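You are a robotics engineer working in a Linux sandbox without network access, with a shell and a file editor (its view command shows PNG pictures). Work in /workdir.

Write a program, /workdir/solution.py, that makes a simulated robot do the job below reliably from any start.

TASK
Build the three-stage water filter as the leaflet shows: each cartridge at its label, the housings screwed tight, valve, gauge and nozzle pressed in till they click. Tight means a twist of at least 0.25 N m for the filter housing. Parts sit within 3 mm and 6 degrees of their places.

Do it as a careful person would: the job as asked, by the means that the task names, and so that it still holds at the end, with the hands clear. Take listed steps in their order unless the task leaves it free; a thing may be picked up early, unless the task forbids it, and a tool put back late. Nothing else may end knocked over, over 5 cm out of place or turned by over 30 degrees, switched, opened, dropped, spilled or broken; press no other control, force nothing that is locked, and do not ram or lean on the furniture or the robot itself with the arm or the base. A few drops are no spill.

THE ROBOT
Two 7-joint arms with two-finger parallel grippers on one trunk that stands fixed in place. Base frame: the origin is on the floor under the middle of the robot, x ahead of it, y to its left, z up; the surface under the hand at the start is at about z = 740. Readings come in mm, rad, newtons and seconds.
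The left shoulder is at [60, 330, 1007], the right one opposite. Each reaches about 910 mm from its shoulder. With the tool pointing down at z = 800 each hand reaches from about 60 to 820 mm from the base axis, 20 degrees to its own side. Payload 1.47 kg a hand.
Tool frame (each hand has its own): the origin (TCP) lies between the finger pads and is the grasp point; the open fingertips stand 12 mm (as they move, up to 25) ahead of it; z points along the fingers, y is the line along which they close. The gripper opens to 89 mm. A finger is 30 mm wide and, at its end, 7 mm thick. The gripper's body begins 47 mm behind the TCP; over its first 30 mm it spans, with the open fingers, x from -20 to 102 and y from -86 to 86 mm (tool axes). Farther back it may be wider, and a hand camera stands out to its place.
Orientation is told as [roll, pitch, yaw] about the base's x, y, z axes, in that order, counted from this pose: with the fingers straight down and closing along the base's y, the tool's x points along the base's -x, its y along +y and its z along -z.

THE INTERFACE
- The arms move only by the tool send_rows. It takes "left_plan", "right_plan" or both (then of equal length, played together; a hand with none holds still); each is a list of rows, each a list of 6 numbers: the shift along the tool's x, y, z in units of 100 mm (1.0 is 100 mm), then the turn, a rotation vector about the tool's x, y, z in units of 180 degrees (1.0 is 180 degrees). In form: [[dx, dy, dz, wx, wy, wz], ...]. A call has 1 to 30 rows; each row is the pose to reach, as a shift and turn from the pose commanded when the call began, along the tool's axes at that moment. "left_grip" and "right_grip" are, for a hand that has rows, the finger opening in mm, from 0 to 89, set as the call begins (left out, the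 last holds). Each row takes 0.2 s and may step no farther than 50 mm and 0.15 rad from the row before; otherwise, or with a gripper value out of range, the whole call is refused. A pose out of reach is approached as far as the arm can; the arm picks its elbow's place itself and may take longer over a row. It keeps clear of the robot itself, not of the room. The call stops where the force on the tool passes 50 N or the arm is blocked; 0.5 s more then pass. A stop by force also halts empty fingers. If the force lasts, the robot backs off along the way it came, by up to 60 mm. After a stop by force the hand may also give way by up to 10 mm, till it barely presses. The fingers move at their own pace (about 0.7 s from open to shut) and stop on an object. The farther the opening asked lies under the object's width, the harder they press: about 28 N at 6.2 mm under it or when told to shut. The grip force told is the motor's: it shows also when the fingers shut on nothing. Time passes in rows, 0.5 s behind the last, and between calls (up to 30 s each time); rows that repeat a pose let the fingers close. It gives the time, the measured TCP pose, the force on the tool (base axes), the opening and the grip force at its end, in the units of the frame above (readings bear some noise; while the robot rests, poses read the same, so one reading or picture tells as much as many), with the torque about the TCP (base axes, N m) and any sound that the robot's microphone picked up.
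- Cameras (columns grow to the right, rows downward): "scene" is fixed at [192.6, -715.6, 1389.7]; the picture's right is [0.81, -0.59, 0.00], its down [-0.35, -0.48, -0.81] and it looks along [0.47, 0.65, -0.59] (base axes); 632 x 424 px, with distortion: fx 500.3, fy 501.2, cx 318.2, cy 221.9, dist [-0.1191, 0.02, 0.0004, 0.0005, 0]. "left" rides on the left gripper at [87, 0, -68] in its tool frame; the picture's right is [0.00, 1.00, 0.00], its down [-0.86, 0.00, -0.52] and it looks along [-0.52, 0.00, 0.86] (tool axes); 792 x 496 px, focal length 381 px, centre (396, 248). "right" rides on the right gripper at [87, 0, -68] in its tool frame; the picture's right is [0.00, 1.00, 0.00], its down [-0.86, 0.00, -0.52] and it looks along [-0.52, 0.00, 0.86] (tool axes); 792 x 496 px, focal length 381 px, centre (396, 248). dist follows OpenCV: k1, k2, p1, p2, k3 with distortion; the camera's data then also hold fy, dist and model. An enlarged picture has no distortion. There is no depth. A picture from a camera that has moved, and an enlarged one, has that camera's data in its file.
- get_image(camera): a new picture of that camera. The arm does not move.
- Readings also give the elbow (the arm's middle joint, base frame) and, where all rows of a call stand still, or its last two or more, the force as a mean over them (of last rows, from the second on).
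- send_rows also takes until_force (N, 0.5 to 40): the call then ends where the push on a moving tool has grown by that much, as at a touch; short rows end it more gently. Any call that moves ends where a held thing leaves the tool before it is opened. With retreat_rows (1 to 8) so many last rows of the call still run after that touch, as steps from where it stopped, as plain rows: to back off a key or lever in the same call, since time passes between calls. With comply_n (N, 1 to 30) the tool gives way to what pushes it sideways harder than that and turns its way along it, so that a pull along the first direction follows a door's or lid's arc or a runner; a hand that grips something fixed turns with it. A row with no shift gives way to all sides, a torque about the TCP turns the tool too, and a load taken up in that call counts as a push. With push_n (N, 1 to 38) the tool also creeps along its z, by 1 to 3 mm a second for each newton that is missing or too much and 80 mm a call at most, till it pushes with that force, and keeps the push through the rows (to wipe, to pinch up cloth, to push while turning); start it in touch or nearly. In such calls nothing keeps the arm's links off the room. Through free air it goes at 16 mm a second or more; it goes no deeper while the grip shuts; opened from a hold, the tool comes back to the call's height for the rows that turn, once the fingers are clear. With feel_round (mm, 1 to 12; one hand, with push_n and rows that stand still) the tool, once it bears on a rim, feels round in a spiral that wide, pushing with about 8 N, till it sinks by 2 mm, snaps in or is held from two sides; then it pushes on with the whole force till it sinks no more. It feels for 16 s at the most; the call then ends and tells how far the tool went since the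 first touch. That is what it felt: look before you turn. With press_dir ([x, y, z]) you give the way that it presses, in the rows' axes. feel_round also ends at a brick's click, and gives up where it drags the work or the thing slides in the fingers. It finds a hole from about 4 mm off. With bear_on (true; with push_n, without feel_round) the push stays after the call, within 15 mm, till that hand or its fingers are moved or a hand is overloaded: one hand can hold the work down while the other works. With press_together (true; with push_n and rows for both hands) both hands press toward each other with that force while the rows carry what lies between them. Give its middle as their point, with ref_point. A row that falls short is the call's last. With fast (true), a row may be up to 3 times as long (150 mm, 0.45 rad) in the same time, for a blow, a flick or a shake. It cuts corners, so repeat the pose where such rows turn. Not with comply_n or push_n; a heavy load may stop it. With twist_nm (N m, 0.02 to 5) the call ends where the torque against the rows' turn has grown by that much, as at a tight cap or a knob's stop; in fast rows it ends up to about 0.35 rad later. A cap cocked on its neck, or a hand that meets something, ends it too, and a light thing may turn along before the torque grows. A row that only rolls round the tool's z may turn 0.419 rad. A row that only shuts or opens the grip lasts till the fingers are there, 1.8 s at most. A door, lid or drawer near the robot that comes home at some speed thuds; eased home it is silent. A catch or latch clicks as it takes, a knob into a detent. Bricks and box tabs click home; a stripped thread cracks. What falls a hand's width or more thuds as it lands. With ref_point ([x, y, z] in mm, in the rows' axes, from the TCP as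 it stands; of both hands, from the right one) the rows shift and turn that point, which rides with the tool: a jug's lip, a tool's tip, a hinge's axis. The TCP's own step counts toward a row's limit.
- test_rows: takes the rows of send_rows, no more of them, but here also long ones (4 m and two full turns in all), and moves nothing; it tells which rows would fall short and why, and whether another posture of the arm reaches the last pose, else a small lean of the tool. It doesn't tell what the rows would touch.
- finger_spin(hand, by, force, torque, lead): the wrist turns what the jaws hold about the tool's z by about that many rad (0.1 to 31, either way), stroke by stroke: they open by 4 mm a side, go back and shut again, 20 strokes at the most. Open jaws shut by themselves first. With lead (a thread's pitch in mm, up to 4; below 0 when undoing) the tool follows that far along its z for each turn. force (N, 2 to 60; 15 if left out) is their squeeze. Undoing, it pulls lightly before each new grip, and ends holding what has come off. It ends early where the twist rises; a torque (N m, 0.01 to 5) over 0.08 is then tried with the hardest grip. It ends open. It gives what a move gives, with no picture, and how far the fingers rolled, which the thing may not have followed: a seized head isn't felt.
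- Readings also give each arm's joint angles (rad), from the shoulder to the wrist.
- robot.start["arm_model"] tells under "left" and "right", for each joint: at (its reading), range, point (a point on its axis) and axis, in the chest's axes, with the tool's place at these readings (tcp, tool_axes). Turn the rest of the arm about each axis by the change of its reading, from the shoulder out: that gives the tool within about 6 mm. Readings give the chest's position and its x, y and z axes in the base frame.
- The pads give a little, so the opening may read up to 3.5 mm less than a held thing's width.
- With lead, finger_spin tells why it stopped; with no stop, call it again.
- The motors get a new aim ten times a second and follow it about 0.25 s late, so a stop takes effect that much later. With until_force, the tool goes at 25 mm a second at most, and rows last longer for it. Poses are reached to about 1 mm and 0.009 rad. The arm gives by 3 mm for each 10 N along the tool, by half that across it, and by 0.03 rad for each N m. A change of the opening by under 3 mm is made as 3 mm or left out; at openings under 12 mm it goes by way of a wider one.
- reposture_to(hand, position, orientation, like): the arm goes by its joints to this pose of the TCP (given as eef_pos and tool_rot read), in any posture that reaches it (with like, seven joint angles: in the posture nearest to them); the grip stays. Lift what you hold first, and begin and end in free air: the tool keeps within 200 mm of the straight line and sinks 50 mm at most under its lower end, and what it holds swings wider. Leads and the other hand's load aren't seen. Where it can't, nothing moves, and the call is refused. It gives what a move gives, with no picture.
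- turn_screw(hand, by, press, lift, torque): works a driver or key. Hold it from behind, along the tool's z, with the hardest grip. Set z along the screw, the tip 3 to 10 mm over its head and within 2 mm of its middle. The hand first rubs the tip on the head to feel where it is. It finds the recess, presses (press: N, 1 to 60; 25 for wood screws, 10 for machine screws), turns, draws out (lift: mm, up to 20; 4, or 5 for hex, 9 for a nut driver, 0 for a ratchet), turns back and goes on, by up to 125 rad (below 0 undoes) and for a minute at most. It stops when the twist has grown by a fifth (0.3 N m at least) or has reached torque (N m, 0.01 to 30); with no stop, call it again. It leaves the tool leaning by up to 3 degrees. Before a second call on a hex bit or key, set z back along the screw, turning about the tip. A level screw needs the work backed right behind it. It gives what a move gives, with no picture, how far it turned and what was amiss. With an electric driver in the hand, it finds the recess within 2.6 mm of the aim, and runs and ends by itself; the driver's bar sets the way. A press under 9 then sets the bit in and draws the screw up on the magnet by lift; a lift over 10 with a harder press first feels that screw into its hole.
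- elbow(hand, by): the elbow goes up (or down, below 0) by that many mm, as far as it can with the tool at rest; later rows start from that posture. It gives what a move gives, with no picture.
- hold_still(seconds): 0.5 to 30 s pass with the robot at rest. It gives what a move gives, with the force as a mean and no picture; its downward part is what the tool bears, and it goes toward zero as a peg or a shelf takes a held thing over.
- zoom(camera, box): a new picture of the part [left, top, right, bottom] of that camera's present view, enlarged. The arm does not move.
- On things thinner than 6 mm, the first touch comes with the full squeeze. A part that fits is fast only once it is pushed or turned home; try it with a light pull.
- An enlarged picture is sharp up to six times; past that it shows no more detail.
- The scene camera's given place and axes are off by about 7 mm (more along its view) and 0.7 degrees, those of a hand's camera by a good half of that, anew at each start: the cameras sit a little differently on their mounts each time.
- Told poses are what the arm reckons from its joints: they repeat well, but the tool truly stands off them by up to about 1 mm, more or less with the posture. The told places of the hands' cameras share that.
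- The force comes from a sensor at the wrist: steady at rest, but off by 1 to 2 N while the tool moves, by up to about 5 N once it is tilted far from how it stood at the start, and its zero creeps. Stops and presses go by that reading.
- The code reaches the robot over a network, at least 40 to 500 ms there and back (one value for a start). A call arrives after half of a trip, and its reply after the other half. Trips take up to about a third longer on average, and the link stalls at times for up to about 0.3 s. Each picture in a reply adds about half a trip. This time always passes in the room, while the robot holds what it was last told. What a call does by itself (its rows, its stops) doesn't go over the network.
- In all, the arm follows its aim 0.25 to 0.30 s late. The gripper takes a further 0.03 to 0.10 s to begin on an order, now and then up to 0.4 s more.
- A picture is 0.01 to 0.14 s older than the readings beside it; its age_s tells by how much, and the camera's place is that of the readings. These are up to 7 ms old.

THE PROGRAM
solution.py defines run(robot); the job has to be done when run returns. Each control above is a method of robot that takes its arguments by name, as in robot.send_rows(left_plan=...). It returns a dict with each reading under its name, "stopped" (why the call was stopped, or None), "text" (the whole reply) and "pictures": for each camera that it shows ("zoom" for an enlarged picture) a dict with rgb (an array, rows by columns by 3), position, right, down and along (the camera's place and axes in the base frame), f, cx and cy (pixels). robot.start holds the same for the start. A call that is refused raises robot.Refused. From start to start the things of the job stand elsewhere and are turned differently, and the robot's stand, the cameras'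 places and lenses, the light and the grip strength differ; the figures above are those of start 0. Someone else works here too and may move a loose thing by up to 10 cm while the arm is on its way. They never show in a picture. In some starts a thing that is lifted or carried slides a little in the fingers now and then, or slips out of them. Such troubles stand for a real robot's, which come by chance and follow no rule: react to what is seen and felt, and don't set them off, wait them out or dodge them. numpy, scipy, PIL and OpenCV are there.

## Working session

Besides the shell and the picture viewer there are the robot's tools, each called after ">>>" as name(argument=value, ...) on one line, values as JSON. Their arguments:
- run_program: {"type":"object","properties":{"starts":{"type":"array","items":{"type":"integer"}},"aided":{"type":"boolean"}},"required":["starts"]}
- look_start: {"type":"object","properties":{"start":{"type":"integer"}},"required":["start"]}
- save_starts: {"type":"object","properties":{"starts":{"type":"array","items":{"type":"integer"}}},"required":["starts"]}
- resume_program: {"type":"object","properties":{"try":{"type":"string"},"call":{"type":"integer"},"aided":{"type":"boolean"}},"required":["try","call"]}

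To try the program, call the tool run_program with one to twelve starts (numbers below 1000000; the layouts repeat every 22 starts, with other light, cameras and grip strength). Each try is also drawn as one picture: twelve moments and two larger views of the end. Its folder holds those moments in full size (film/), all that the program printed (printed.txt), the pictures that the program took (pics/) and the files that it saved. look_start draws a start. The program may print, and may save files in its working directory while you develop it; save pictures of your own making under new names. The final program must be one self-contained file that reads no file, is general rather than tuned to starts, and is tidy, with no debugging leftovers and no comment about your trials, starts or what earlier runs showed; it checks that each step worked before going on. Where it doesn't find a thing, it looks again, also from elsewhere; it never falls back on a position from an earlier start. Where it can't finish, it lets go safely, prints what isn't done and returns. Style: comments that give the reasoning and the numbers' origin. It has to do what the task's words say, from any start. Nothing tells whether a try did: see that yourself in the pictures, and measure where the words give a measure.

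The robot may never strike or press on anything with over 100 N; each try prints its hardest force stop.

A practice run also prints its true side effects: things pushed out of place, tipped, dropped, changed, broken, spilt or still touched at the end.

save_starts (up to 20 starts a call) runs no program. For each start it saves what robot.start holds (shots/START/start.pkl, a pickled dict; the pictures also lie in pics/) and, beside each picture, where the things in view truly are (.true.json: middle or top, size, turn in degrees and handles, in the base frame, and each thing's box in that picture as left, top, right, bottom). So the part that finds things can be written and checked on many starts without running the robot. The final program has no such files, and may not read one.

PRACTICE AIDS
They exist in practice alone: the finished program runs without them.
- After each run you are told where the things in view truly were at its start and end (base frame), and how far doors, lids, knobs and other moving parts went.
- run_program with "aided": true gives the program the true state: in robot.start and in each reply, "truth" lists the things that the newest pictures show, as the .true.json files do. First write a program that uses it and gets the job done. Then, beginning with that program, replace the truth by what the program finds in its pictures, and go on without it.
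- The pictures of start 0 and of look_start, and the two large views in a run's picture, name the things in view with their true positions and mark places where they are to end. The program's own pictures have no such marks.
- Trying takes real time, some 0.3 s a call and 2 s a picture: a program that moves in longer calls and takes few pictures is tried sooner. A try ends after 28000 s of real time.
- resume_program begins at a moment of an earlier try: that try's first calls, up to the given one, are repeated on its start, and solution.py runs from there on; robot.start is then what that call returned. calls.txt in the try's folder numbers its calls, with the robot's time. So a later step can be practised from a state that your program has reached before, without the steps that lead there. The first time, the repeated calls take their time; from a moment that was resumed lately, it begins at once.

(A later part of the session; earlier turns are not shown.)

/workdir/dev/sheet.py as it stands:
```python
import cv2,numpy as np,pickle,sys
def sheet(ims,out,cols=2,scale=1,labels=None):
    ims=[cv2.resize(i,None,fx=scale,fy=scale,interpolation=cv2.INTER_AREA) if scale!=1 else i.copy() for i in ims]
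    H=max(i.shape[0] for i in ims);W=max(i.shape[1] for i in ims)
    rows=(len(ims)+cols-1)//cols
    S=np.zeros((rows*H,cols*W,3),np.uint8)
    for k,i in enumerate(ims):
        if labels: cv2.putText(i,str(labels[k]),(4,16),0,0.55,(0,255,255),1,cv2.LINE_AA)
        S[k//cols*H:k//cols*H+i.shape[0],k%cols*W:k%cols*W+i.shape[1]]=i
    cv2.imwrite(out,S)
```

```bash
cd /workdir; sed -n 340,660p src/p7*.py
```

```text
        return arm

    def slides(self, stand):
        """The poses to which a stand can be slid. It has to end within 5 cm of its place; 36 mm leave
        some room for the nudges that it gets when its parts are taken."""
        room = Room(self.arms, [thing for thing in self.things if thing not in self.riders(stand)])
        for spin in ROUND[::2]:
            way = [shift(*share * (36 * spin[:3, 0] - self.slid[stand.kind])) @ stand.pose for share in (0.3, 0.6, 1)]
            if room.free(stand, way):
                yield way[-1]

    def slide(self, stand, plan):
        """Slides a block or the holder the short way along the table, which keeps it level under its parts."""
        move = self.grasp(stand, plan)
        arm, before, riders = move.pick.arm, stand.middle, self.riders(stand)
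        arm.touch(raised(move.put.tool, arm.aim[2, 3] + 0.5 - move.put.tool[2, 3]), 10, 3)
        way = (stand.middle - before) * (1, 1, 0)
        self.slid[stand.kind] += way
        for rider in riders:
            rider.pose = shift(*way) @ rider.pose
        self.withdraw(move.put)
        stand.pose = raised(stand.pose, before[2] - stand.middle[2])
        self.gone(stand, [arm.picture()], 5)

    def rake(self, thing):
        """Draws a part out of a corner in which no grip is to be had. Where it then lies has to be seen."""
        stance, way = self.room.rake(thing)
        if not stance:
            raise Trouble(f"no hand gets at the {thing.kind.name}")
        arm = stance.arm
        self.hover(stance)
        arm.touch(backed(stance), 3, 2.5)
        arm.touch(stance.tool, 3)
        if arm.touch(raised(arm.aim, -9), 3) and thing.distance(apply(arm.pose, probe(0)[0])).min() < 3:
            # On its back they hold by friction, for which 4 N are some ten times its weight.
            arm.line(shift(*way) @ arm.aim, 3, push_n=4, press_dir=(-arm.aim[2, :3]).tolist())
        else:
            arm.line(raised(arm.aim, 1.5))  # they are behind it, and must not scrape along the ground
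            arm.touch(shift(*way) @ arm.aim, 12, 2.5)
        arm.ascend(HOVER, 10)
        self.things.remove(thing)
        self.lost.append(thing.middle)
        raise Trouble(f"the {thing.kind.name} had to be raked out of a corner")

    def cock(self, ring, stance, further):
        """A ring lies too close round its peg for a finger to get inside. So one finger pushes its
        wall inward and upward, till that side rides on top of the peg. Where that has failed, it goes
        in `further`; at worst the holder slides that little bit."""
        arm = stance.arm
        side = unit(stance.tool[:3, 1] * (1, 1, 0))
        side *= np.sign(side @ (stance.tool[:3, 3] - ring.middle))
        ways = list(self.cocking_ways(ring, side, pose(stance.tool[:3, :3])))
        way = next((way for _, way in sorted(ways) if arm.chain.solve(way, stance.joints)[1].all()), ways[-1][1])
        arm.grip(COCKING_OPENING)
        arm.line(way[0])
        self.reach_in(stance._replace(tool=way[2], back=0))
        arm.line(way[3], 3)
        arm.follow([shift(*-further * side) @ tool for tool in way[4:]])
        arm.line(way[0], 12)
        view = arm.picture()
        self.gone(self.holder_of(ring), [view], 4)
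        ring.pose = shift(*self.peg_under(ring) - 4 * side - 1.5 * UP) @ turn(*rad(4) * np.cross(side, UP))
        fit(ring, [view], self.things, (4, 4, 1, 0.04, 0.04, 0))

    def measure_load(self, arm, view, felt=False):
        """Finds how a part really sits in the fingers. They keep it in their middle plane, but in that
        plane it may have slid along its axis or swung, or have sagged toward the fingertips while it was
        carried level. Slide and swing look much alike, unless the height of its end has just been `felt`.
        A ring may tip about the line along which it is held.
        Each guess is a sag, a slide, a swing, a doubt, and a handicap for how unlikely it is."""
        thing, axis = arm.load, arm.load.pose[:3, 2]
        if thing.kind is RING:
            frame = arm.pose @ shift(z=fingertip(arm.opening))
            likely, unlikely = [(0, 0, 0, (1.5, 1, 1, 0.08, 0.04, 0), 0), (0, 0, 0, (4, 1.5, 3, 0.3, 0.15, 0), 0.06)], []
        else:
            outward = unit(np.cross(arm.pose[:3, 1], axis))
            outward *= math.copysign(1, outward @ arm.pose[:3, 2])
            pads = apply(arm.pose, (0, 0, fingertip(arm.opening) - PAD))
            frame = pose(np.column_stack([outward, np.cross(axis, outward), axis]),
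                         thing.pose[:3, 3] + axis * (axis @ (pads - thing.pose[:3, 3])))
            spin, sags = thing.kind.one_sided, range(6, 25, 6)
            firm, loose = (0.8, 0.6, 1.2, 0.008, 0.02, 0.2 * spin), (2.5, 0.6, 2.5, 0.008, 0.1, 0.3 * spin)
            likely = [(0, slide, 0, firm, 0.03 * bool(slide)) for slide in range(-18, 7, 3)]
            likely += [(0, slide, 0, loose, 0.14) for slide in range(-15, 6, 5)]
            likely += [(sag, slide, 0, loose, 0.16) for sag in sags for slide in range(-12, 7, 6)]
            if felt:
                likely = [(sag, 0, 0, np.multiply(loose, (1, 1, 0.2, 1, 1, 1)), 0.08 * bool(sag)) for sag in (0, *sags)]
            unlikely = [(0, slide, swing / 5, loose, 0.2) for slide in range(-18, 19, 6) for swing in range(-4, 5)]
        others = [other for other in self.things if other is not thing]
        start, usual, tried = inverse(frame) @ thing.pose, len(support(thing, [view], others)), []
        for guesses in (likely, unlikely):
            for sag, slide, swing, doubt, handicap in guesses:
                pivot = frame @ shift(sag) @ turn(y=swing)
                guess = Thing(thing.kind, pivot @ shift(z=slide) @ start)
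                fit(guess, [view], others, doubt, pivot)
                # Summed, not averaged: a guess that explains more of the part's length is the better one.
                # Chance bears out 0.3 of the edges; among guesses that do no better, the handicap decides.
                tried.append((max((support(guess, [view], others) - 0.3).sum(), 0) - handicap * usual, guess.pose))
            thing.pose = max(tried, key=lambda entry: entry[0])[1]
            if edge_share(thing, [view], others) > 0.4:  # a true match has 0.4 to 0.85 of its edges borne out
                break
        arm.held = inverse(arm.pose) @ thing.pose

    @staticmethod
    def present_grip(arm):
        """The grip by which the load is aimed. A ring counts as lying flat at the height of the
        fingertips, as it falls flat when it is let go."""
        if arm.load.kind is not RING:
            return Grip(0, arm.pose, arm.held, arm.opening + 1)
        tips = apply(arm.pose, [(x, 0, fingertip(arm.opening)) for x in (-PAD, PAD)])[:, 2].min()
        return Grip(0, arm.pose, inverse(arm.pose) @ shift(*arm.load.middle[:2], tips), 6)

    def put(self, arm, goals, rise=HOVER):
        """The stance in which an arm's load gets to one of some poses."""
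        self.stance = self.room.put(arm, arm.load, self.present_grip(arm), goals, rise)
        if not self.stance:
            raise Trouble(f"the {arm.load.kind.name} is held so that it can't be set down")
        return self.stance

    def table_poses(self, thing):
        """Groups of poses in which a thing could rest on the free table, with room all round for a
        hand. Its present attitude comes first, and the places that both arms reach best."""
        spots = np.array([(x, y, TABLE + 10.0) for x in range(340, 700, 20) for y in range(-400, 401, 20)
                          if cv2.pointPolygonTest(self.table, (x, y), True) > 60])
        room = np.min([other.distance(spots) for other in self.things if other is not thing], 0)
        costs, chosen = 3 * ramp(room, 130, 50) + np.hypot(spots[:, 0] - 460, spots[:, 1] / 1.5) / 150, []
        for i in np.argsort(costs):
            if room[i] > 55 and all(np.linalg.norm(spots[i] - spot) > 110 for spot in chosen):
                chosen.append(spots[i])
        rests = [rest for rest, _ in thing.kind.on_table if rest[2, 2] > -0.5]
        if thing.kind is RING:
            rests = [shift(z=3)]
        elif abs(thing.pose[2, 2]) < 0.25:
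            rests.insert(0, shift(*-thing.middle[:2], -apply(thing.pose, thing.kind.fine)[:, 2].min()) @ thing.pose)
        for rest, spot in itertools.product(rests, chosen[:3]):
            yield [shift(*spot[:2], TABLE) @ spin @ rest for spin in ROUND[::2]]

    def set_down(self, arm, goals):
        """Sets the load down gently on the table, and sees where it has come to rest."""
        thing, stance = arm.load, self.put(arm, goals)
        self.go(arm, raised(stance.tool, 40), stance.joints)
        arm.touch(raised(arm.aim, TABLE - 8 - thing.skin[:, 2].min()), 3)
        arm.follow([raised(arm.aim, 0.5)])
        thing.pose = arm.pose @ self.present_grip(arm).held
        self.withdraw(stance)
        thing.pose = at_rest(thing)
        if self.gone(thing, [arm.picture()], 6):
            raise Trouble(f"the {thing.kind.name} has rolled away", thing)

    def from_above(self, thing, tips, width, turning=0.0):
        """The easiest stance of a hand along a standing part's axis, with the fingertips `tips` mm over
        that part's foot, from which the wrist can turn it by some angle. A spout has to lie along the pads."""
        grips = [grip_at(0, thing.pose @ shift(z=tips + PAD) @ spin @ pose(TOOL_DOWN), width, thing.pose)
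                 for spin in ROUND[::12 if thing.kind is NOZZLE else 1]]
        stances = [self.room.stance(strain + 0.2 * (apart(arm.pose, parking(arm)) < 20), arm, grips[i].tool, joints, thing, thing.pose, width)
                   for arm in self.arms for strain, i, joints in self.room.reachable(arm, [grip.tool for grip in grips], 45)
                   if arm.chain.can_roll(joints, turning)]
        if not any(stances):
            raise Trouble(f"no hand gets at the {thing.kind.name} from above")
        return min(filter(None, stances), key=lambda stance: stance.cost)

    def set_fingers_on(self, thing, opening):
        """Sets the fingertips lightly on top of a standing part. Returns the arm and how high the part's foot is."""
        top = thing.kind.top
        stance = self.from_above(thing, top + 6, opening)._replace(opening=opening, back=0)
        arm = stance.arm
        self.hover(stance, 40)
        arm.touch(raised(stance.tool, -20), 3)
        return arm, arm.pose[2, 3] - fingertip(opening) - top


# ---------------------------------------------------------------------------
# The job.
# ---------------------------------------------------------------------------

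TIGHT = 0.45     # N m: the 0.25 asked for, and room for the thread's friction and the sensor's error
HARDEST = 47.0   # N: push fits take up to 45, and the robot stops at 50
SEALED = 5.0     # mm over its home: here a fitting has passed its seal, stands firm and meets its catch
# For each fitting: the fingertips' height and its width where it is held from above.
TOP_GRIPS = {VALVE: (55, 12), GAUGE: (32, 38), NOZZLE: (49, 8)}
ATTEMPTS = 12


class Place:
    """Where a part belongs. Over the manifold's foot, its lower end meets what guides it at the
    height `entry`, is let go at `rest`, and ends at `home`."""

    def __init__(self, kind, frame, entry, rest, home):
        self.kind, self.frame, self.entry, self.rest, self.home = kind, frame, entry, rest, home
        self.thing, self.done = None, False
        self.clicks = 0  # how many had been heard before the part was put in
        self.goals = [(0, raised(frame, rest) @ spin) for spin in ROUND]
        self.rise = max(entry - rest + 28, HOVER)


def upright(where):
    """The attitude nearest to a pose's in which its z axis points up."""
    axis = np.cross(where[:3, 2], UP)
    return turn(*unit(axis) * tilt_of(where)) @ pose(where[:3, :3])


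class Job(Hands):
    def __init__(self, robot):
        super().__init__(robot)
        self.places = []
        self.nooks = itertools.cycle(itertools.product((-150, 150), (110, -110), (0,)))  # round the manifold

    def lay_out(self, views):
        """The places in the leaflet's order. Each cartridge has the colour of its label."""
        def at(x, y=0.0, facing=0.0):
            return self.manifold.pose @ shift(x, y) @ turn(z=rad(facing))

        def share(label, colour):
            points = apply(self.manifold.pose, label.skin(3))
            return sum(view.sample(view.colours[colour], view.project(points)[0])[view.sees(points, self.things)].sum(dtype=float)
                       for view in views)

        colours = max(itertools.permutations(CARTRIDGES), key=lambda order: np.prod([1 + share(*pair) for pair in zip(LABELS, order)]))
        tube_top = DECK + 88
        self.places = [
            *(Place(RING, at(x), BOSS_TOP, BOSS_TOP + 3, DECK) for x in BOSSES),
            *(Place(TUBE, at(x), BOSS_TOP, DECK, DECK) for x in BOSSES),
            *(Place(CARTRIDGES[colour], at(x), tube_top, BOSS_TOP, BOSS_TOP) for x, colour in zip(BOSSES, colours)),
            *(Place(HOUSING, at(x), tube_top, BOSS_TOP - 3, DECK + RING_HEIGHT) for x in BOSSES),
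            *(Place(kind, at(*port, facing), PORT_TOP, PORT_TOP - STEM + SEALED, PORT_TOP - STEM)
              for kind, port, facing in ((VALVE, VALVE_PORT, -90), (GAUGE, GAUGE_PORT, 0), (NOZZLE, NOZZLE_PORT, 0)))]

    # --- getting a part into a hand ---

    def direct(self, thing, place, room=None, limit=DEAREST):
        """The move straight to a place. A ring that leans steeply has to be laid flat first."""
        if thing.kind is RING and tilt_of(thing.pose) > rad(22):
            return None
        return (room or self.room).move(thing, self.picks(thing), place.goals, place.rise, limit)

    def move_to(self, thing, goals, picks, limit=DEAREST):
        """Takes a thing to one of some poses, if that can be done."""
        def plan():
            return self.room.move(thing, self.picks(thing, True), goals, HOVER, limit)

        if not goals or not self.room.move(thing, picks, goals, HOVER, limit):
            return False
        if thing.kind in STANDS:
            self.slide(thing, plan)
        else:
            self.set_down(self.take(thing, plan), goals)
        return True

    def draw_near(self, ring):
        """Slides the holder toward the robot, if a ring on it lies beyond the reach of an upright hand."""
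        holder = self.holder_of(ring)
        outward = (ring.middle - self.nearest_arm(ring.middle).chain.shoulder) * (1, 1, 0)
        if not holder or np.linalg.norm(outward) < UPRIGHT_REACH:
            return False
        gains = [((holder.pose - where)[:3, 3] @ unit(outward), where) for where in self.slides(holder)]
        return self.move_to(holder, [(ramp(gain, 36, 15), where) for gain, where in gains if gain > 15], self.picks(holder, True))

    def bring_near(self, thing, place, room):
        """Takes a part to a stopover on the table if that makes its way easier. Says whether it has a way then."""
        direct = self.direct(thing, place, room)
        if direct and direct.cost < CHEAP:
            return True
        if thing.kind is RING and self.draw_near(thing):
            return self.bring_near(thing, place, room)
        picks = self.picks(thing, True)
        for poses in itertools.islice(self.table_poses(thing), 9 if self.room.first_pick(thing, picks) else 0):
            alike = abs(poses[0][2, 2]) > 0.5 and not thing.kind.one_sided
            onward = [self.direct(Thing(thing.kind, where), place, room.without(thing), CHEAP) for where in poses[:1 if alike else None]]
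            goals = [(move.cost / 2, where) for move, where in zip(itertools.cycle(onward), poses) if move]
            if self.move_to(thing, goals, picks, direct.cost - REGRIP if direct else DEAREST):
                return True
        return bool(direct)

    def make_room(self, thing):
        """Moves a neighbour away from a part that no hand gets at, best one that alone is to blame.
        Another part is set aside, a stand is slid."""
        picks = self.picks(thing, True)
        near = [other for other in self.things if other is not thing and not other.fitted and other.kind is not LEAFLET
                and other.distance(thing.skin).min() < 70 and not (other.kind is RING and self.holder_of(other))]
        for other in sorted(near, key=lambda other: (not self.room.without(other).first_pick(thing, picks), other.distance(thing.middle))):
            if other.kind in STANDS:
                freed = [(self.room.without(other, Thing(other.kind, where)).first_pick(thing, picks), where) for where in self.slides(other)]
                goals = [(pick.cost, where) for pick, where in freed if pick]
            else:
                goals = [(i, where) for i, poses in enumerate(self.table_poses(other)) for where in poses]
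            if self.move_to(other, goals, self.picks(other, True)):
                return True
        return False

    def find_way(self, thing, place, room):
        for _ in range(3):
            if self.bring_near(thing, place, room):
                return
            if not self.make_room(thing):
                break
        self.rake(thing)

    def prepare(self):
        """The housings will bar the way to fittings that lie behind the manifold, so those are fetched
        beforehand. The gauge goes first, as it topples at a touch; then those that need no room made."""
        built = [Thing(HOUSING, raised(place.frame, place.home)) for place in self.places if place.kind is HOUSING]

        def room():
            return Room(self.arms, built + [thing for thing in self.things if thing.kind in (MANIFOLD, LEAFLET, *STANDS, *TOP_GRIPS)])

        places = sorted((place for place in self.places if place.kind in TOP_GRIPS), key=lambda place: place.kind is not GAUGE)
        for place in [place for place in places if not self.bring_near(self.loose(place)[0], place, room())]:
            self.find_way(self.loose(place)[0], place, room())

    def loose(self, place):
        """The parts that there are for a place. One that lies on the manifold is in the way, so it comes first."""
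        things = [thing for thing in self.all_of(place.kind) if not thing.fitted]
        if not things:
            raise Trouble(f"no {place.kind.name} is to be seen")
        return [thing for thing in things if self.manifold.distance(thing.skin).min() < 3 and thing.skin[:, 2].min() > TABLE + 5] or things

    def fetch(self, place):
        """Takes the handiest part for a place, and returns the arm."""
        loose = self.loose(place)
        thing = min(loose, key=lambda thing: getattr(self.direct(thing, place), "cost", DEAREST)) if len(loose) > 1 else loose[0]
        self.find_way(thing, place, self.room)
```

```bash
cd /workdir; sed -n 660,975p src/p7*.py
```

```text
        self.find_way(thing, place, self.room)
        return self.take(thing, lambda: self.direct(thing, place))

    # --- fitting it ---

    def mouth(self, place, view):
        """Where a part's lower end has to enter, as seen in the same picture as the part: so the
        errors of the arm and the camera cancel. A core tube may lean in its bore."""
        manifold = Thing(MANIFOLD, self.manifold.pose)
        fit(manifold, [view], [thing for thing in self.things if thing is not self.manifold], (0.8, 0.8, 0.5, 0, 0, 0))
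        foot = manifold.pose @ inverse(self.manifold.pose) @ place.frame
        if place.kind in CARTRIDGES.values():
            tube = min(self.all_of(TUBE), key=lambda tube: apart(tube.pose, foot))
            tube.pose = raised(foot, DECK)
            fit(tube, [view], self.things, (0.3, 0.3, 0.3, 0.015, 0.015, 0), raised(foot, BOSS_TOP - 7))
            return apply(tube.pose, (0, 0, place.entry - DECK)), foot[:3, 3]
        return apply(foot, (0, 0, place.entry)), foot[:3, 3]

    def aim(self, arm, place, felt):
        """Holds the load upright just over its place. Returns the stance, the mouth and the foot of that
        place, and the tool's pose for the load's lower end at the origin. The load is measured from
        24 mm up: lower down, the mouth's rim would be taken for its own."""
        thing = arm.load
        goals = place.goals
        for gap in (36, 16, 16) if thing.kind is RING else (24, 24, 24):
            stance = self.put(arm, goals, place.rise)
            self.go(arm, raised(stance.tool, place.entry - place.rest + gap), stance.joints)
            view = arm.picture()
            self.measure_load(arm, view, felt)
            if edge_share(thing, [view], self.things) < 0.18 or thing.kind is RING and tilt_of(thing.pose) > rad(25):
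                raise Trouble(f"the {thing.kind.name} hangs askew")
            mouth, foot = self.mouth(place, view)
            held = self.present_grip(arm).held
            now = arm.pose @ held
            goals = [(3 * twisted(spin, np.eye(4)), shift(*foot + place.rest * UP) @ upright(now) @ spin) for spin in ROUND]
            if gap < 36 and tilt_of(now) < rad(3) and np.linalg.norm((now[:3, 3] - mouth)[:2]) < 4:
                break
        tool = upright(now) @ inverse(held)
        arm.settle(shift(*mouth + 14 * UP) @ tool)  # still clear, if the load has slid since
        return stance, mouth, foot, tool

    def guide(self, arm, place):
        """Aims the load at its place, lowers it by feel, and lets it go."""
        thing, fitting = arm.load, place.kind in TOP_GRIPS
        for attempt in range(3):
            stance, mouth, foot, tool = self.aim(arm, place, attempt > 0)
            rest = foot + place.rest * UP
            if thing.kind is RING:
                # The inner finger comes to rest on the boss, and from there the ring falls round it.
                arm.touch(shift(*mouth - 3 * UP) @ tool, 2, 0.8)
                break
            # A fitting meets its seal 4 mm down. Other parts may seem up to 12 mm higher than they are, after a slide.
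            aimed = mouth[2] - 3.5 if fitting else rest[2]
            self.lower(arm, aimed, [shift(*point) @ tool for point in (mouth - 5 * UP, rest - 4 * UP)])
            entered = thing.pose[2, 3] < min(mouth[2] - 1.5, aimed + 12)
            if entered and fitting:
                # Only a push tells the seal, which yields, from the port's rim. The grip passes on some 22 N.
                self.push_past_seal(arm, rest, 18 + 4 * attempt)
                entered = thing.pose[2, 3] < mouth[2] - 6
            if entered:
                break
            # What holds it up is a rim, which tells how high its end truly is.
            rims = [mouth[2], foot[2] + BOSS_TOP] if thing.kind is HOUSING else [mouth[2]]
            rim = min(rims, key=lambda height: abs(height - thing.pose[2, 3]))
            arm.held = inverse(arm.pose) @ raised(thing.pose, rim - thing.pose[2, 3])
            arm.ascend(mouth[2] + 24 - rim, 8)
        else:
            raise Trouble(f"the {thing.kind.name} does not go into its place")
        arm.follow([raised(arm.aim, 0.5)])
        self.withdraw(stance)

    def insert(self, arm, place):
        """Puts the load into its place. That a round part is there is seen, or in doubt felt;
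        a fitting is inspected before it is pressed."""
        thing, place.clicks = arm.load, self.clicks()
        try:
            self.guide(arm, place)
            sure = thing.kind is HOUSING or abs(thing.pose[2, 3] - TABLE - place.rest) < 2.5
        except Mishap:  # what slips out on the last stretch may have fallen right into its place
            if np.linalg.norm((thing.pose - place.frame)[:2, 3]) > 10:
                raise
            self.free_hand(arm)
            sure = False
        thing.pose = raised(place.frame, place.rest)
        if thing.kind is RING:
            self.see_seated(thing, place, arm.picture())
        elif thing.kind not in TOP_GRIPS and not (sure and self.seen_at(thing, thing.pose, arm.picture()) > DOUBTFUL):
            self.feel_in_place(thing, place, place.rest)
        place.thing, thing.fitted = thing, True

    @staticmethod
    def lower(arm, height, way):
        """Lowers the load till it rests. Where a rim holds it up, the hand feels round for the hole:
        gently, or the part would swing in the fingers."""
        for tool in way:
            if arm.touch(tool, 3.5):
                break
        before = math.inf
        while height + 1.8 < arm.load.pose[2, 3] < before - 1.5:
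            before = arm.load.pose[2, 3]
            arm.follow([arm.aim] * 2, push_n=5, feel_round=4, press_dir=(-arm.aim[2, :3]).tolist())
            if arm.load.pose[2, 3] > height:
                arm.follow([raised(arm.aim, 1)])
                arm.touch(raised(arm.aim, height - 4 - arm.load.pose[2, 3]), 3.5)

    def push_past_seal(self, arm, foot, force):
        """Sets a fitting upright in the mouth of its port, and pushes it in so far that it stands alone."""
        held = arm.held
        self.measure_load(arm, arm.picture())
        if np.linalg.norm((arm.load.pose[:3, 3] - foot)[:2]) > 2:  # its end is in the port, so that match is wrong
            arm.held = held
        now = arm.pose @ arm.held
        if tilt_of(now) > rad(2):
            arm.line(shift(*foot[:2], now[2, 3] + 0.5) @ upright(now) @ inverse(arm.held), 1)
        arm.press(force, now[2, 3] - foot[2] - 1.2)

    def seen_at(self, thing, seat, view):
        """How well a picture bears out that a round part stands in some pose, give or take its play."""
        others, guess = [other for other in self.things if other is not thing], Thing(thing.kind, seat)
        fit(guess, [view], others, (0.8, 0.8, 1, 0.02, 0.02, 0), seat)
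        return merit(guess, [view], others)

    def see_seated(self, ring, place, view):
        """Makes sure that a ring lies flat round its boss. Cocked, it has one side on the boss's top."""
        others, seat = [other for other in self.things if other is not ring], raised(place.frame, place.home)
        cocked = [Thing(RING, seat @ way @ shift(3, 0, 7.5) @ turn(y=rad(16))) for way in ROUND[::3]]
        for guess in cocked:
            fit(guess, [view], others, (3, 3, 1, 0.06, 0.06, 0))
        guess, worth = max(cocked, key=lambda guess: merit(guess, [view], others)), self.seen_at(ring, seat, view)
        if merit(guess, [view], others) > max(worth + 0.03, SURE) and tilt_of(guess.pose) > rad(8):
            ring.pose = guess.pose
            raise Trouble("the seal ring lies cocked on its boss")
        if worth < 1.5 * SURE:  # its red shows well, so that a seated ring has 0.6
            raise Trouble("the seal ring is not at its place", ring)
        ring.pose = seat

    def feel_in_place(self, thing, place, highest):
        """Makes sure by touch that a part's foot is between its home and some height. A core tube is the
        highest thing at its boss, so for a cartridge the fingers come down on either side of it."""
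        arm, foot = self.set_fingers_on(thing, 22 * (thing.kind in CARTRIDGES.values()))
        arm.ascend(HOVER)
        thing.pose = raised(place.frame, foot - TABLE)
        if foot - TABLE < place.home - 2.5:
            raise Trouble(f"the {thing.kind.name} is not at its place", thing)
        if foot - TABLE > highest + 2.5:
            fit(thing, [arm.picture()], self.things, (3, 3, 0, 0, 0, 0))
            raise Trouble(f"the {thing.kind.name} is not down in its place")

    def tighten(self, place):
        """Screws a housing down on its ring, and feels that it is down. The thread's pitch is 3 mm, and it
        begins 7 mm up. A housing that went on askew may have slipped past it and turn freely: that one
        comes up at a light pull, and catches when it is lowered upright. A tight one is not gripped
        again, as the wrist might loosen it."""
        thing = place.thing
        stance = self.from_above(thing, 76, 62)  # 8 mm more than its width, as it may lean
        arm = stance.arm
        self.hover(stance, 40)
        self.reach_in(stance)
        for _ in range(4):
            tight = "torque" in arm.call("finger_spin", None, hand=arm.name, by=22, force=20, torque=TIGHT, lead=3)
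            if tight:
                break
            start = arm.aim
            arm.grip(0)
            if not arm.touch(raised(start, 16), 8):
                arm.touch(start, 3.5)
            arm.grip(stance.opening)
        self.withdraw(stance)
        self.feel_in_place(thing, place, place.home)
        if not tight:
            raise Trouble("the housing does not come tight")

    def inspect(self, place):
        """Finds how deep a fitting stands in its port, how it leans and which way it faces."""
        thing, middle = place.thing, apply(place.frame, (0, 0, 75))
        others = [other for other in self.things if other is not thing]
        views = self.look_round(self.working_arm(), middle, 230, 3)
        seat = raised(place.frame, place.rest)
        guesses = [Thing(thing.kind, raised(seat, height) @ spin) for height in (-4, 3)
                   for spin in (ROUND[::2] if thing.kind.one_sided else ROUND[:1])]
        # Few of its edges tell its turn, so one round is spent on that alone.
        for doubt, keep in (((0.4, 0.4, 2.5, 0.03, 0.03, 0.15), 4), ((0.3, 0.3, 1, 0.02, 0.02, 0.07), 3),
                            ((0, 0, 0, 0, 0, 0.15), 3), ((0.2, 0.2, 0.5, 0.01, 0.01, 0.03), 1)):
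            for guess in guesses:
                fit(guess, views, others, doubt, seat, rough=keep > 3)
            guesses = sorted(guesses, key=lambda guess: -merit(guess, views, others))[:keep]
        if merit(guesses[0], views, others) < DOUBTFUL:
            self.feel_in_place(thing, place, place.entry)
        thing.pose = guesses[0].pose
        # From the side its turn may be 8 degrees off; from above it is good to 2.
        true_turn(thing, self.look_down(middle, 170))

    def seat(self, place):
        """Turns a fitting the way the leaflet shows, and presses it home. That takes more than the
        grip can pass on, so the fingertips bear on the shoulder of valve or nozzle, or on the gauge's rim."""
        thing, pushes = place.thing, 0
        for attempt in range(9):
            self.inspect(place)
            error = wrap(yaw_of(place.frame) - yaw_of(thing.pose))
            height = thing.pose[2, 3] - TABLE
            # The gauge meets its catch only 1 mm over its home, so the height alone proves nothing.
            # Without a click, a part is home only if the hardest push has thrice failed to move it.
            home = height < place.home + SEALED if self.clicks() > place.clicks else height < place.home + SEALED / 2 and pushes > 2
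            if home and abs(error) < rad(2 + attempt / 4):
                return
            # Once it is home it turns hard, so a wide turn is checked before the push.
            push = not home and abs(error) < rad(20)
            error = np.clip(error, -2.4, 2.4)  # the wrist's range always has room for this much
            tips, width = TOP_GRIPS[thing.kind]
            stance = self.from_above(thing, tips, width, error)
            arm = stance.arm
            self.hover(stance, 45)
            self.reach_in(stance)
            self.close_on(arm, thing, inverse(stance.tool) @ thing.pose, width - 4, width + 4)
            goal = shift(*place.frame[:2, 3], TABLE + height) @ turn(z=yaw_of(thing.pose) + error) @ inverse(arm.held)
            arm.line(goal, 10, 0.02 if home else 0.12)
            arm.settle(goal)
            if push and thing.kind is not GAUGE:
                arm.press(HARDEST, 20)
            self.withdraw(stance)
            if push and thing.kind is GAUGE:
                arm, _ = self.set_fingers_on(thing, 26)
                arm.press(HARDEST - 3, 20)
                arm.ascend(20)
            pushes += push
        raise Trouble(f"the {thing.kind.name} does not go home")

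    def fill(self, place):
        if not place.thing:
            arm = next((arm for arm in self.arms if arm.load), None) or self.fetch(place)
            self.insert(arm, place)
        if place.kind is HOUSING:
            self.tighten(place)
        elif place.kind in TOP_GRIPS:
            self.seat(place)
        place.done = True

    # --- when something goes wrong ---

    def free_hand(self, arm):
        """Leaves an arm empty and above the things."""
        if arm.load and not arm.load.fitted:
            self.rise(arm)
            # If the fingers are in the way, it has to drop the last bit.
            self.set_down(arm, [(i + drop, raised(where, drop)) for i, poses in enumerate(self.table_poses(arm.load))
                                for where in poses for drop in (0, 12, 24, 48)])
        arm.load = None
        if apart(arm.pose, parking(arm)) > 20:
            arm.grip(arm.opening + 14)
            self.rise(arm)

    def recover(self):
        """Frees the hands, and looks where the trouble was. What has not turned up there may lie hidden by the manifold."""
        spot = self.working_arm().pose[:3, 3]
        if self.missing():
            spot = self.lost.pop() if self.lost else apply(self.manifold.pose, next(self.nooks))
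        for arm in self.arms:
            self.free_hand(arm)
        self.search_near(spot)
        for place, ring in itertools.product(self.places[:3], self.all_of(RING)):
            # A ring may have slipped round a boss by itself.
            if not place.thing and not ring.fitted and apart(ring.pose, raised(place.frame, place.home)) < 3.5:
                for view in self.look_round(self.nearest_arm(ring.middle), ring.middle, 180, 1):
                    self.see_seated(ring, place, view)
                    place.thing, ring.fitted = ring, True

    def persist(self, step, *arguments):
        """Does a step. After trouble it recovers and tries anew, in another way if the way may be to blame."""
        for arm in self.arms:
            arm.shunned.clear()
        for attempt in range(ATTEMPTS):
            self.stance = None
            try:
                if attempt and self.places:
                    self.recover()
                return step(*arguments)
            except Trouble as trouble:
                print(f"Trying again, as {trouble}.")
                if self.stance and not isinstance(trouble, Mishap):
                    self.stance.arm.shunned.append(self.stance.tool)
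                if trouble.lost:
                    self.forget(trouble.lost)
                    self.lost.append(trouble.lost.middle)
                    for place in self.places:
                        if place.thing is trouble.lost:
                            place.thing, place.done = None, False
        raise Trouble(f"{ATTEMPTS} attempts have failed")

    def build(self):
        self.lay_out(self.persist(self.survey))
        for place in self.places:
            if place is self.places[3]:
                self.persist(self.prepare)
            self.persist(self.fill, place)

    def leave(self):
        """Sets down whatever is still held, and takes the hands away."""
        for arm in self.arms:
            try:
                self.free_hand(arm)
                self.park(arm)
            except Trouble as trouble:
                print(f"The {arm.name} arm stays where it is, as {trouble}.")


def run(robot):
    job = Job(robot)
    try:
        job.build()
    except Exception as trouble:  # whatever the cause, the hands have to let go safely
        undone = [place.kind.name for place in job.places if not place.done] or ["all parts"]
        print(f"Giving up: {trouble}. Not fitted: {', '.join(undone)}.")
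    job.leave()
```

```bash
cd /workdir; ls runs/069_start4013; cat runs/069_start4013/printed.txt | head -80; cat dev/lg.sh; cat dev/pv.py; cat dev/shim.py
```

```text
calls.txt
film
film.png
log.txt
pics
pics.pkl
printed.txt
solution.py
state165.pkl
state332.pkl
state362.pkl
state48.pkl
state705.pkl
state92.pkl
[116] Trying again, as the fingers did not close on the seal ring.
[197] Trying again, as the outlet nozzle seems not to be where it was.
[232] Trying again, as the fingers did not close on the seal ring.
[291] Trying again, as the seal ring does not keep still.
[392] Trying again, as the core tube is not at its place.
[492] Trying again, as the core tube does not go into its place.
[606] Trying again, as the core tube does not go into its place.
[705] Trying again, as no core tube is to be seen.
[749] Trying again, as no core tube is to be seen.
[799] Trying again, as no core tube is to be seen.
[841] Trying again, as no core tube is to be seen.
[888] Trying again, as no core tube is to be seen.
[938] Trying again, as no core tube is to be seen.
[989] Trying again, as no core tube is to be seen.
[1030] Trying again, as no core tube is to be seen.
[1053] Trying again, as the core tube seems not to be where it was.
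[1105] Trying again, as no core tube is to be seen.
[1157] Trying again, as no core tube is to be seen.
[1207] Trying again, as no core tube is to be seen.
[1207] Giving up: 12 attempts have failed. Not fitted: core tube, sediment cartridge, carbon cartridge, resin cartridge, filter housing, filter housing, filter housing, inlet valve, pressure gauge, outlet nozzle.
[1210] END calls 1210 t 2412 cpu 553 pics 332
#!/bin/bash
# lg.sh run from to : compact log between call numbers
awk -v a=$2 -v b=$3 '{ if (match($0,/# [0-9]+ /)) n=substr($0,RSTART+2,RLENGTH-3)+0; if (n>=a && n<=b) print }' /workdir/runs/$1*/log.txt | sed -E "s/stopped in row [0-9]+ \((left|right) hand\): the force on the tool changed.*/TOUCH/; s/; the commanded pose.*//; s/'until_force'/u/; s/'(left|right)_grip'/g/; s/ +/ /g; s/ Tz -?0\.0[0-4]? / /" | grep -v -E "${4:-repo|pictures_from}" | cut -c1-260
"""pv.py run idx[:zoom] ... : overlays of the beliefs after each picture"""
exec(open('/workdir/dev/lib.py').read())
KINDS={k.name:k for k in [MANIFOLD,*STOCK]}
def pics(run): return pickle.load(open(glob.glob(f'/workdir/runs/{run}*/pics.pkl')[0],'rb'))
def view_of(P,mounting=None):
    a=FakeArm(P['arm']); a.pose,a.opening,a.mounting=P['pose'],P['opening'],P['mounting'] if mounting is None else mounting; p=dict(P['pic']); p['rgb']=cv2.imdecode(p['rgb'],1)
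    v=View(p,a); v.rgb=p['rgb']; return v
def things_of(P,key='after'):
    out=[]
    for k,p,f in P.get(key) or P['before']: t=Thing(KINDS[k],p); t.fitted=f; out.append(t)
    return out
if __name__=='__main__':
    L=pics(sys.argv[1]); ims=[]; raw='raw' in sys.argv; lab=[a for a in sys.argv[2:] if a!='raw']
    for a in lab:
        P=L[int(a.split(':')[0])]; v=view_of(P); T=[] if raw else things_of(P)
        if ':' in a:
            z=int(a.split(':')[1]); im=draw(v,T,None,z); cx,cy=(int(x) for x in (a.split(':')[2:] or (396,300)))
            im=im[max(0,cy*z-248):cy*z+248,max(0,cx*z-396):cx*z+396]
        else: im=draw(v,T)
        ims.append(im)
    sheet(ims,'/workdir/v/a.png',cols=2,labels=lab)


# ======================= development shim =======================
import pickle, time, sys, traceback
np.set_printoptions(precision=1, suppress=True, linewidth=200)
KINDS = {k.name: k for k in [MANIFOLD, *STOCK]}
DROPKINDS = [k.name for k in (RING, TUBE, *CARTRIDGES.values(), HOUSING, VALVE, GAUGE, NOZZLE)]
class Dev:
    calls = 0; pics = []; job = None; truth = {}; pending = None; t = 0; depth = 0
def log(*a): print('  ' * Dev.depth + ' '.join(str(x) for x in a))
def snap():
    return [(t.kind.name, t.pose.copy(), t.fitted) for t in Dev.job.things]
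def flush():
    if Dev.pending is not None:
        Dev.pending['after'] = snap(); Dev.pending = None
def err(thing):
    T = Dev.truth.get(thing.kind.name) or []
    if not T: return ''
    c = min(T, key=lambda x: np.linalg.norm(np.array(x['centre']) - thing.middle))
    return f"err {thing.middle - np.array(c['centre'])} tilt {math.degrees(tilt_of(thing.pose)):.0f}/{c['tilt']} yaw {math.degrees(yaw_of(thing.pose)):.0f}/{c['yaw']}"
class Proxy:
    def __init__(s, r):
        s._r = r; s.Refused = r.Refused; s.start = dict(r.start)
    def __getattr__(s, name):
        def f(**kw):
            flush()
            try: rep = getattr(s._r, name)(**kw)
            except s._r.Refused as e:
                Dev.calls += 1; log('#', Dev.calls, name, 'REFUSED', str(e)[:200]); raise
            Dev.calls += 1; Dev.t = rep.get('time', Dev.t)
            h = kw.get('hand') or kw.get('camera') or ('left' if 'left_plan' in kw else 'right')
            if name in ('get_image', 'zoom'):
                Dev.truth = {}
                for t in rep.get('truth') or []: Dev.truth.setdefault(t['name'], []).append(t)
                a = [a for a in Dev.job.arms if a.name == h][0]; p = dict(rep['pictures'][h if name == 'get_image' else 'zoom']); p['rgb'] = cv2.imencode('.png', p['rgb'])[1]
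                Dev.pending = dict(call=Dev.calls, pic=p, arm=h, pose=a.pose.copy(), opening=a.opening, mounting=a.mounting.copy(), before=snap(), truth=rep.get('truth'), where=sys._getframe(2).f_code.co_name, load=a.load and Dev.job.things.index(a.load))
                Dev.pics.append(Dev.pending); log('#', Dev.calls, 'picture', len(Dev.pics) - 1, h, Dev.pending['where'])
            else:
                opt = {k: (round(v, 2) if isinstance(v, float) else v) for k, v in kw.items() if k not in ('left_plan', 'right_plan', 'hand', 'position', 'orientation', 'like', 'press_dir')}
                extra = [l for l in rep['text'].split('\n') if l and not l.startswith(('stops so', 'left_', 'right_', 'chest', 'time', 'left joints', 'right joints', 'stopped'))]
                log('#', Dev.calls, f'{Dev.t:.0f}s', h[0].upper(), name[:4], len(kw.get(h + '_plan', '')) or '', opt or '', np.array(rep[h + '_eef_pos']), 'F', np.array(rep[h + '_wrist_force']), 'Tz', rep[h + '_ft_torque'][2], 'w', rep[h + '_grip_width'], (rep['stopped'] or '')[:230], extra or '')
            if DROPS and name in ('send_rows', 'reposture_to') and Dev.job:
                a = [a for a in Dev.job.arms if a.name == h][0]
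                if a.load and not a.load.fitted and Dev.drops.get(a.load.kind.name) and not rep['stopped'] and (not LATE or any(f.name in ('lower', 'settle') for f in traceback.extract_stack()) and any(f.name == 'guide' for f in traceback.extract_stack())):
                    Dev.drops[a.load.kind.name][0] -= 1
                    if Dev.drops[a.load.kind.name][0] <= 0:
                        Dev.drops[a.load.kind.name].pop(0)
                        rep = dict(s._r.send_rows(**{h + '_plan': [[0] * 6], h + '_grip': min(89, a.opening + 25)})); Dev.calls += 1
                        rep['stopped'] = 'left the tool'; log('#', Dev.calls, 'TEST DROP', a.load.kind.name, np.array(rep[h + '_eef_pos']))
            return rep
        return f
def traced(cls, name, say):
    old = cls.__dict__[name]; static = isinstance(old, staticmethod); old = old.__func__ if static else old
    def new(*a, **k):
        log('>', name, *[x.kind.name for x in a if isinstance(x, (Thing, Place))]); Dev.depth += 1
        try: r = old(*a, **k)
        finally: Dev.depth -= 1
        if say: log('<', name, say(r, *a))
        return r
    setattr(cls, name, staticmethod(new) if static else new)
def lean_of(T): return round(math.degrees(math.acos(min(1, -T[2, 2]))))
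def mv(m): return m and f'{m.pick.arm.name} lean {lean_of(m.pick.tool)}/{lean_of(m.put.tool)} cost {m.cost:.1f} w {m.grip.width:.0f} s {math.degrees(m.grip.swing):.0f} o {m.pick.opening:.0f} back {m.pick.back}/{m.put.back}'
traced(Hands, 'come_to', lambda r, s, t, p: f'{mv(r)} {err(t)}')
traced(Hands, 'cock', lambda r, s, t, *a: f'off {t.middle - s.peg_under(t) if s.peg_under(t) is not None else None} {err(t)}')
traced(Hands, 'measure_load', lambda r, s, a, v, *x: f'{a.load.pose[:3,3]} share {edge_share(a.load,[v],s.things) or 0:.2f} {err(a.load)}')
traced(Job, 'mouth', lambda r, s, p, v: f'{r[0] - p.frame[:3,3]}')
traced(Job, 'seen_at', lambda r, s, t, p, v: f'merit {r:.2f} {err(t)}')
traced(Bench, 'take_stock', lambda r, s, *a: f'missing {[k.name for k in s.missing()]}')
traced(Hands, 'set_fingers_on', lambda r, *a: f'{r[1] - TABLE:.1f}')
traced(Job, 'inspect', lambda r, s, p: f'foot {p.thing.pose[2,3]:.1f} {err(p.thing)}')
traced(Arm, 'press', None)
for c, n in ((Job, 'insert'), (Job, 'lower'), (Job, 'tighten'), (Job, 'seat'), (Job, 'recover'), (Hands, 'set_down'), (Hands, 'take'), (Job, 'prepare'), (Job, 'make_room'), (Hands, 'slide'), (Hands, 'rake'), (Job, 'feel_in_place')): traced(c, n, None)
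_gone = Bench.gone
def gone(s, thing, views, *a):
    before = thing.middle; r = _gone(s, thing, views, *a); d = np.linalg.norm(thing.middle - before)
    if r or d > 1.5: log('gone?', thing.kind.name, r, f'moved {d:.1f}', err(thing))
    return r
Bench.gone = gone
def save_state(j, tag):
    st = dict(things=snap(), table=j.table, mount=[a.mounting for a in j.arms], model=j.arms[0].robot.start['arm_model'], call=Dev.calls,
              places=[(p.kind.name, p.frame, p.entry, p.rest, p.home, j.things.index(p.thing) if p.thing in j.things else None, p.done) for p in j.places])
    pickle.dump(st, open(f'state{Dev.calls}.pkl', 'wb')); print(f'== {tag} call {Dev.calls} t {Dev.t:.0f} cpu {time.process_time():.0f}')
_persist = Job.persist
def persist(s, step, *a):
    if a and isinstance(a[0], Place) and a[0].done: return
    if s.places: save_state(s, ''.join(f' {s.places.index(p)} {p.kind.name}' for p in a if isinstance(p, Place)))
    if a and isinstance(a[0], Place) and s.places.index(a[0]) >= UNTIL: raise KeyboardInterrupt
    return _persist(s, step, *a)
Job.persist = persist
_init = Job.__init__
def init(s, robot):
    _init(s, robot); Dev.job = s
    if RESUME:
        st = pickle.load(open(RESUME, 'rb')); Dev.calls = st['call']
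        for k, p, f in st['things']: t = Thing(KINDS[k], p); t.fitted = f; s.things.append(t)
        s.manifold, s.table, s.room.cruise = s.things[0], st['table'], CRUISE
        for a, m in zip(s.arms, st['mount']): a.mounting = m
        for k, fr, e, r, h, i, d in st['places']:
            p = Place(KINDS[k], fr, e, r, h); p.thing, p.done = None if i is None else s.things[i], d; s.places.append(p)
        s.survey = lambda: None; s.lay_out = lambda v: None
        if s.places[3].done: s.prepare = lambda: None
Job.__init__ = init
_build = Job.build
def build(s):
    try: _build(s)
    except Trouble: raise
    except Exception: print(traceback.format_exc()); raise
Job.build = build
_run = run
def run(robot):
    r = Proxy(robot)
    rng = np.random.default_rng(int(abs(sum(r.start['left_eef_pos'])) * 10) + SEED); Dev.drops = {}
    for k in rng.choice(len(DROPKINDS), DROPS, replace=False): Dev.drops[DROPKINDS[k]] = [int(rng.integers(1, 3) if LATE else rng.integers(2, 8))]
    if RESUME: r.start['arm_model'] = pickle.load(open(RESUME, 'rb'))['model']
    out = sys.stdout; f = open('log.txt', 'w')
    class Tee:
        def write(s, x):
            f.write(x); f.flush()
            if x.startswith(('Trying', 'Giving', 'Not ', 'Traceback', 'END')): out.write(f'[{Dev.calls}] ' + x + '\n')
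        def flush(s): pass
    sys.stdout = Tee()
    try: _run(r)
    except KeyboardInterrupt: pass
    except Exception: print(traceback.format_exc())
    finally:
        print(f'END calls {Dev.calls} t {Dev.t:.0f} cpu {time.process_time():.0f} pics {len(Dev.pics)}'); sys.stdout = out; flush(); pickle.dump(Dev.pics, open('pics.pkl', 'wb'))
```

```bash
cd /workdir; cat dev/lib.py; cat dev/t1.py; cat dev/build.py; grep -n "picture" runs/069_start4013/log.txt | head -30; sed -n 1,5p runs/069_start4013/calls.txt | cut -c1-300; ls runs/069_start4013/film
```

```text
import os
import sys,pickle,time,glob,os
sys.path.insert(0,'/workdir/dev')
from sheet import sheet
PARTS=sorted(glob.glob('/workdir/src/p*.py'))
exec(compile(''.join(open(p).read() for p in PARTS),'/workdir/v/all.py','exec')); open('/workdir/v/all.py','w').write(''.join(open(p).read() for p in PARTS))
np.set_printoptions(precision=2,suppress=True,linewidth=170)
def load(n):
    L=pickle.load(open(f'/workdir/data/s{n}.pkl','rb')); T={}
    for l in L:
        for t in l[4] or []: T[(t['name'],tuple(t['centre']))]=t
    return L[:-1],L[-1][3],list(T.values())
class FakeArm:
    def __init__(s,h): s.name=h; s.mounting=np.eye(4)
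def views_of(L):
    arms={h:FakeArm(h) for h in('left','right')}; V=[]
    for tag,h,p,r,_ in L:
        a=arms[h]; a.pose=pose(Rotation.from_euler('xyz',r[h+'_tool_rot']).as_matrix()@TOOL_DOWN,r[h+'_eef_pos']); a.opening=r[h+'_grip_width']
        v=View(p,a); v.tag=tag; v.rgb=p['rgb']; V.append(v)
    return arms,V
def draw(v,things,crop=None,zoom=1):
    im=np.ascontiguousarray(v.rgb[...,::-1]).copy()
    if zoom!=1: im=cv2.resize(im,None,fx=zoom,fy=zoom,interpolation=cv2.INTER_CUBIC)
    for t in things:
        e=Edges(t,v,[o for o in things if o is not t]); d,w=e.nearest(3)
        for u,dd,ww in zip(e.pixels,d,w):
            u=(u+.5)*zoom-.5; cv2.circle(im,(int(u[0]*16),int(u[1]*16)),14,(0,255,0) if ww>.4 and abs(dd)<1.5 else (255,0,255),-1,cv2.LINE_AA,4)
    if crop is not None:
        c=(v.project(np.array([crop[0]]))[0][0]*zoom).astype(int); h=crop[1]
        im=cv2.copyMakeBorder(im,2*h,2*h,2*h,2*h,0); c=np.clip(c,-h,np.array(v.size)*zoom+h-1).astype(int)+2*h; im=im[c[1]-h:c[1]+h,c[0]-h:c[0]+h].copy()
    return im
exec(open('/workdir/dev/lib.py').read())
ORDER=[LEAFLET,HOLDER,FITTING_BLOCK,TUBE_BLOCK,RING,RING,RING,*CARTRIDGES.values(),HOUSING,HOUSING,HOUSING,VALVE,GAUGE,NOZZLE,TUBE,TUBE,TUBE]
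def world(n,verbose=True):
    t0=time.time(); L,st,T=load(n); arms,V=views_of(L); S=[v for v in V if v.tag=='survey']
    LOW,HIGH=(150,-1050),(1150,1050)
    P=Plan(S,[],LOW,HIGH); table=P.table(); m,M=P.search(MANIFOLD,table); s=f'{n}: M {m:.2f}'
    calibrate(list(arms.values()),M,V); s+=f' -> {M.pose[:2,3].round(1)} {math.degrees(yaw_of(M.pose)):.1f} {edge_share(M,V,[]):.2f}'
    known=[M]
    for k in ORDER:
        m,t=Plan(S,known,LOW,HIGH).search(k,table)
        if t is None: s+=f' {k.name[:6]}:NONE'; continue
        known.append(t); c=[np.linalg.norm(np.array(x['centre'])-t.middle) for x in T if x['name']==k.name]
        e=min(c) if c else -1
        s+=f' {k.name[0]}{k.name.split()[-1][0]}{100*m:.0f}'+(f'({e:.0f}!)' if e>3 else '')
    if os.environ.get('FALSE'): s+='\n     false:'+''.join(f' {k.name[0]}{k.name.split()[-1][0]}{100*Plan(S,known,LOW,HIGH).search(k,table)[0]:.0f}' for k in dict.fromkeys(ORDER))
    print(s,f'{time.time()-t0:.0f}s',flush=True)
    pickle.dump(([(t.kind.name,t.pose) for t in known],table,{h:a.mounting for h,a in arms.items()}),open(f'/workdir/data/w{n}.pkl','wb'))
    return V,known
if __name__=='__main__':
    for n in map(int,sys.argv[1:]): V,known=world(n)
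    sheet([draw(v,known) for v in (V[2],V[6],V[8],V[-1])],'/workdir/v/a.png',cols=2,scale=1)
import sys,glob
a=dict(x.split('=') for x in sys.argv[1:] if '=' in x)
s=''.join(open(p).read() for p in sorted(glob.glob('/workdir/src/p*.py')))
if 'final' not in sys.argv:
    res=a.get('resume')
    if res and ':' in res:
        r,c=res.split(':'); res=glob.glob(f'/workdir/runs/{r}*/state{c}.pkl')[0]
    s+=f"\nRESUME={res!r}\nUNTIL={a.get('until',99)}\nDROPS={a.get('drops',0)}\nSEED={a.get('seed',0)}\nLATE={a.get('late',0)}\n"+open('/workdir/dev/shim.py').read()
    if 'exp' in a: s+=open(f"/workdir/dev/{a['exp']}.py").read()+"\nJob.build=experiment\n"
compile(s,'solution.py','exec'); open('/workdir/solution.py','w').write(s); print(len(s.split('\n')),'lines')
7:# 7 picture 0 left pictures_from
9:# 9 picture 1 left pictures_from
11:# 11 picture 2 left pictures_from
14:# 14 picture 3 left pictures_from
18:# 18 picture 4 right pictures_from
20:# 20 picture 5 right pictures_from
22:# 22 picture 6 right pictures_from
25:# 25 picture 7 right pictures_from
28:# 28 picture 8 right pictures_from
30:# 30 picture 9 right pictures_from
33:# 33 picture 10 right pictures_from
35:# 35 picture 11 right pictures_from
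40:# 40 picture 12 left pictures_from
43:# 43 picture 13 left pictures_from
46:# 46 picture 14 left pictures_from
48:# 48 picture 15 left pictures_from
60:    # 55 picture 16 right come_to
70:    # 60 picture 17 right come_to
85:    # 67 picture 18 right cock
92:    # 72 picture 19 right come_to
106:  # 83 picture 20 right aim
112:  # 85 picture 21 right aim
123:  # 92 picture 22 right insert
134:    # 98 picture 23 right come_to
144:    # 105 picture 24 right cock
152:    # 110 picture 25 right come_to
169:  # 121 picture 26 right pictures_from
172:  # 124 picture 27 right pictures_from
174:  # 126 picture 28 right pictures_from
176:  # 128 picture 29 right pictures_from
1 0.8 s send_rows
2 2.2 s send_rows
3 4.1 s reposture_to
4 6.0 s reposture_to
5 7.7 s reposture_to
00_0s.png
01_50s.png
02_126s.png
03_222s.png
04_356s.png
05_569s.png
06_830s.png
07_1028s.png
08_1284s.png
09_1663s.png
10_2046s.png
11_2411s.png
```

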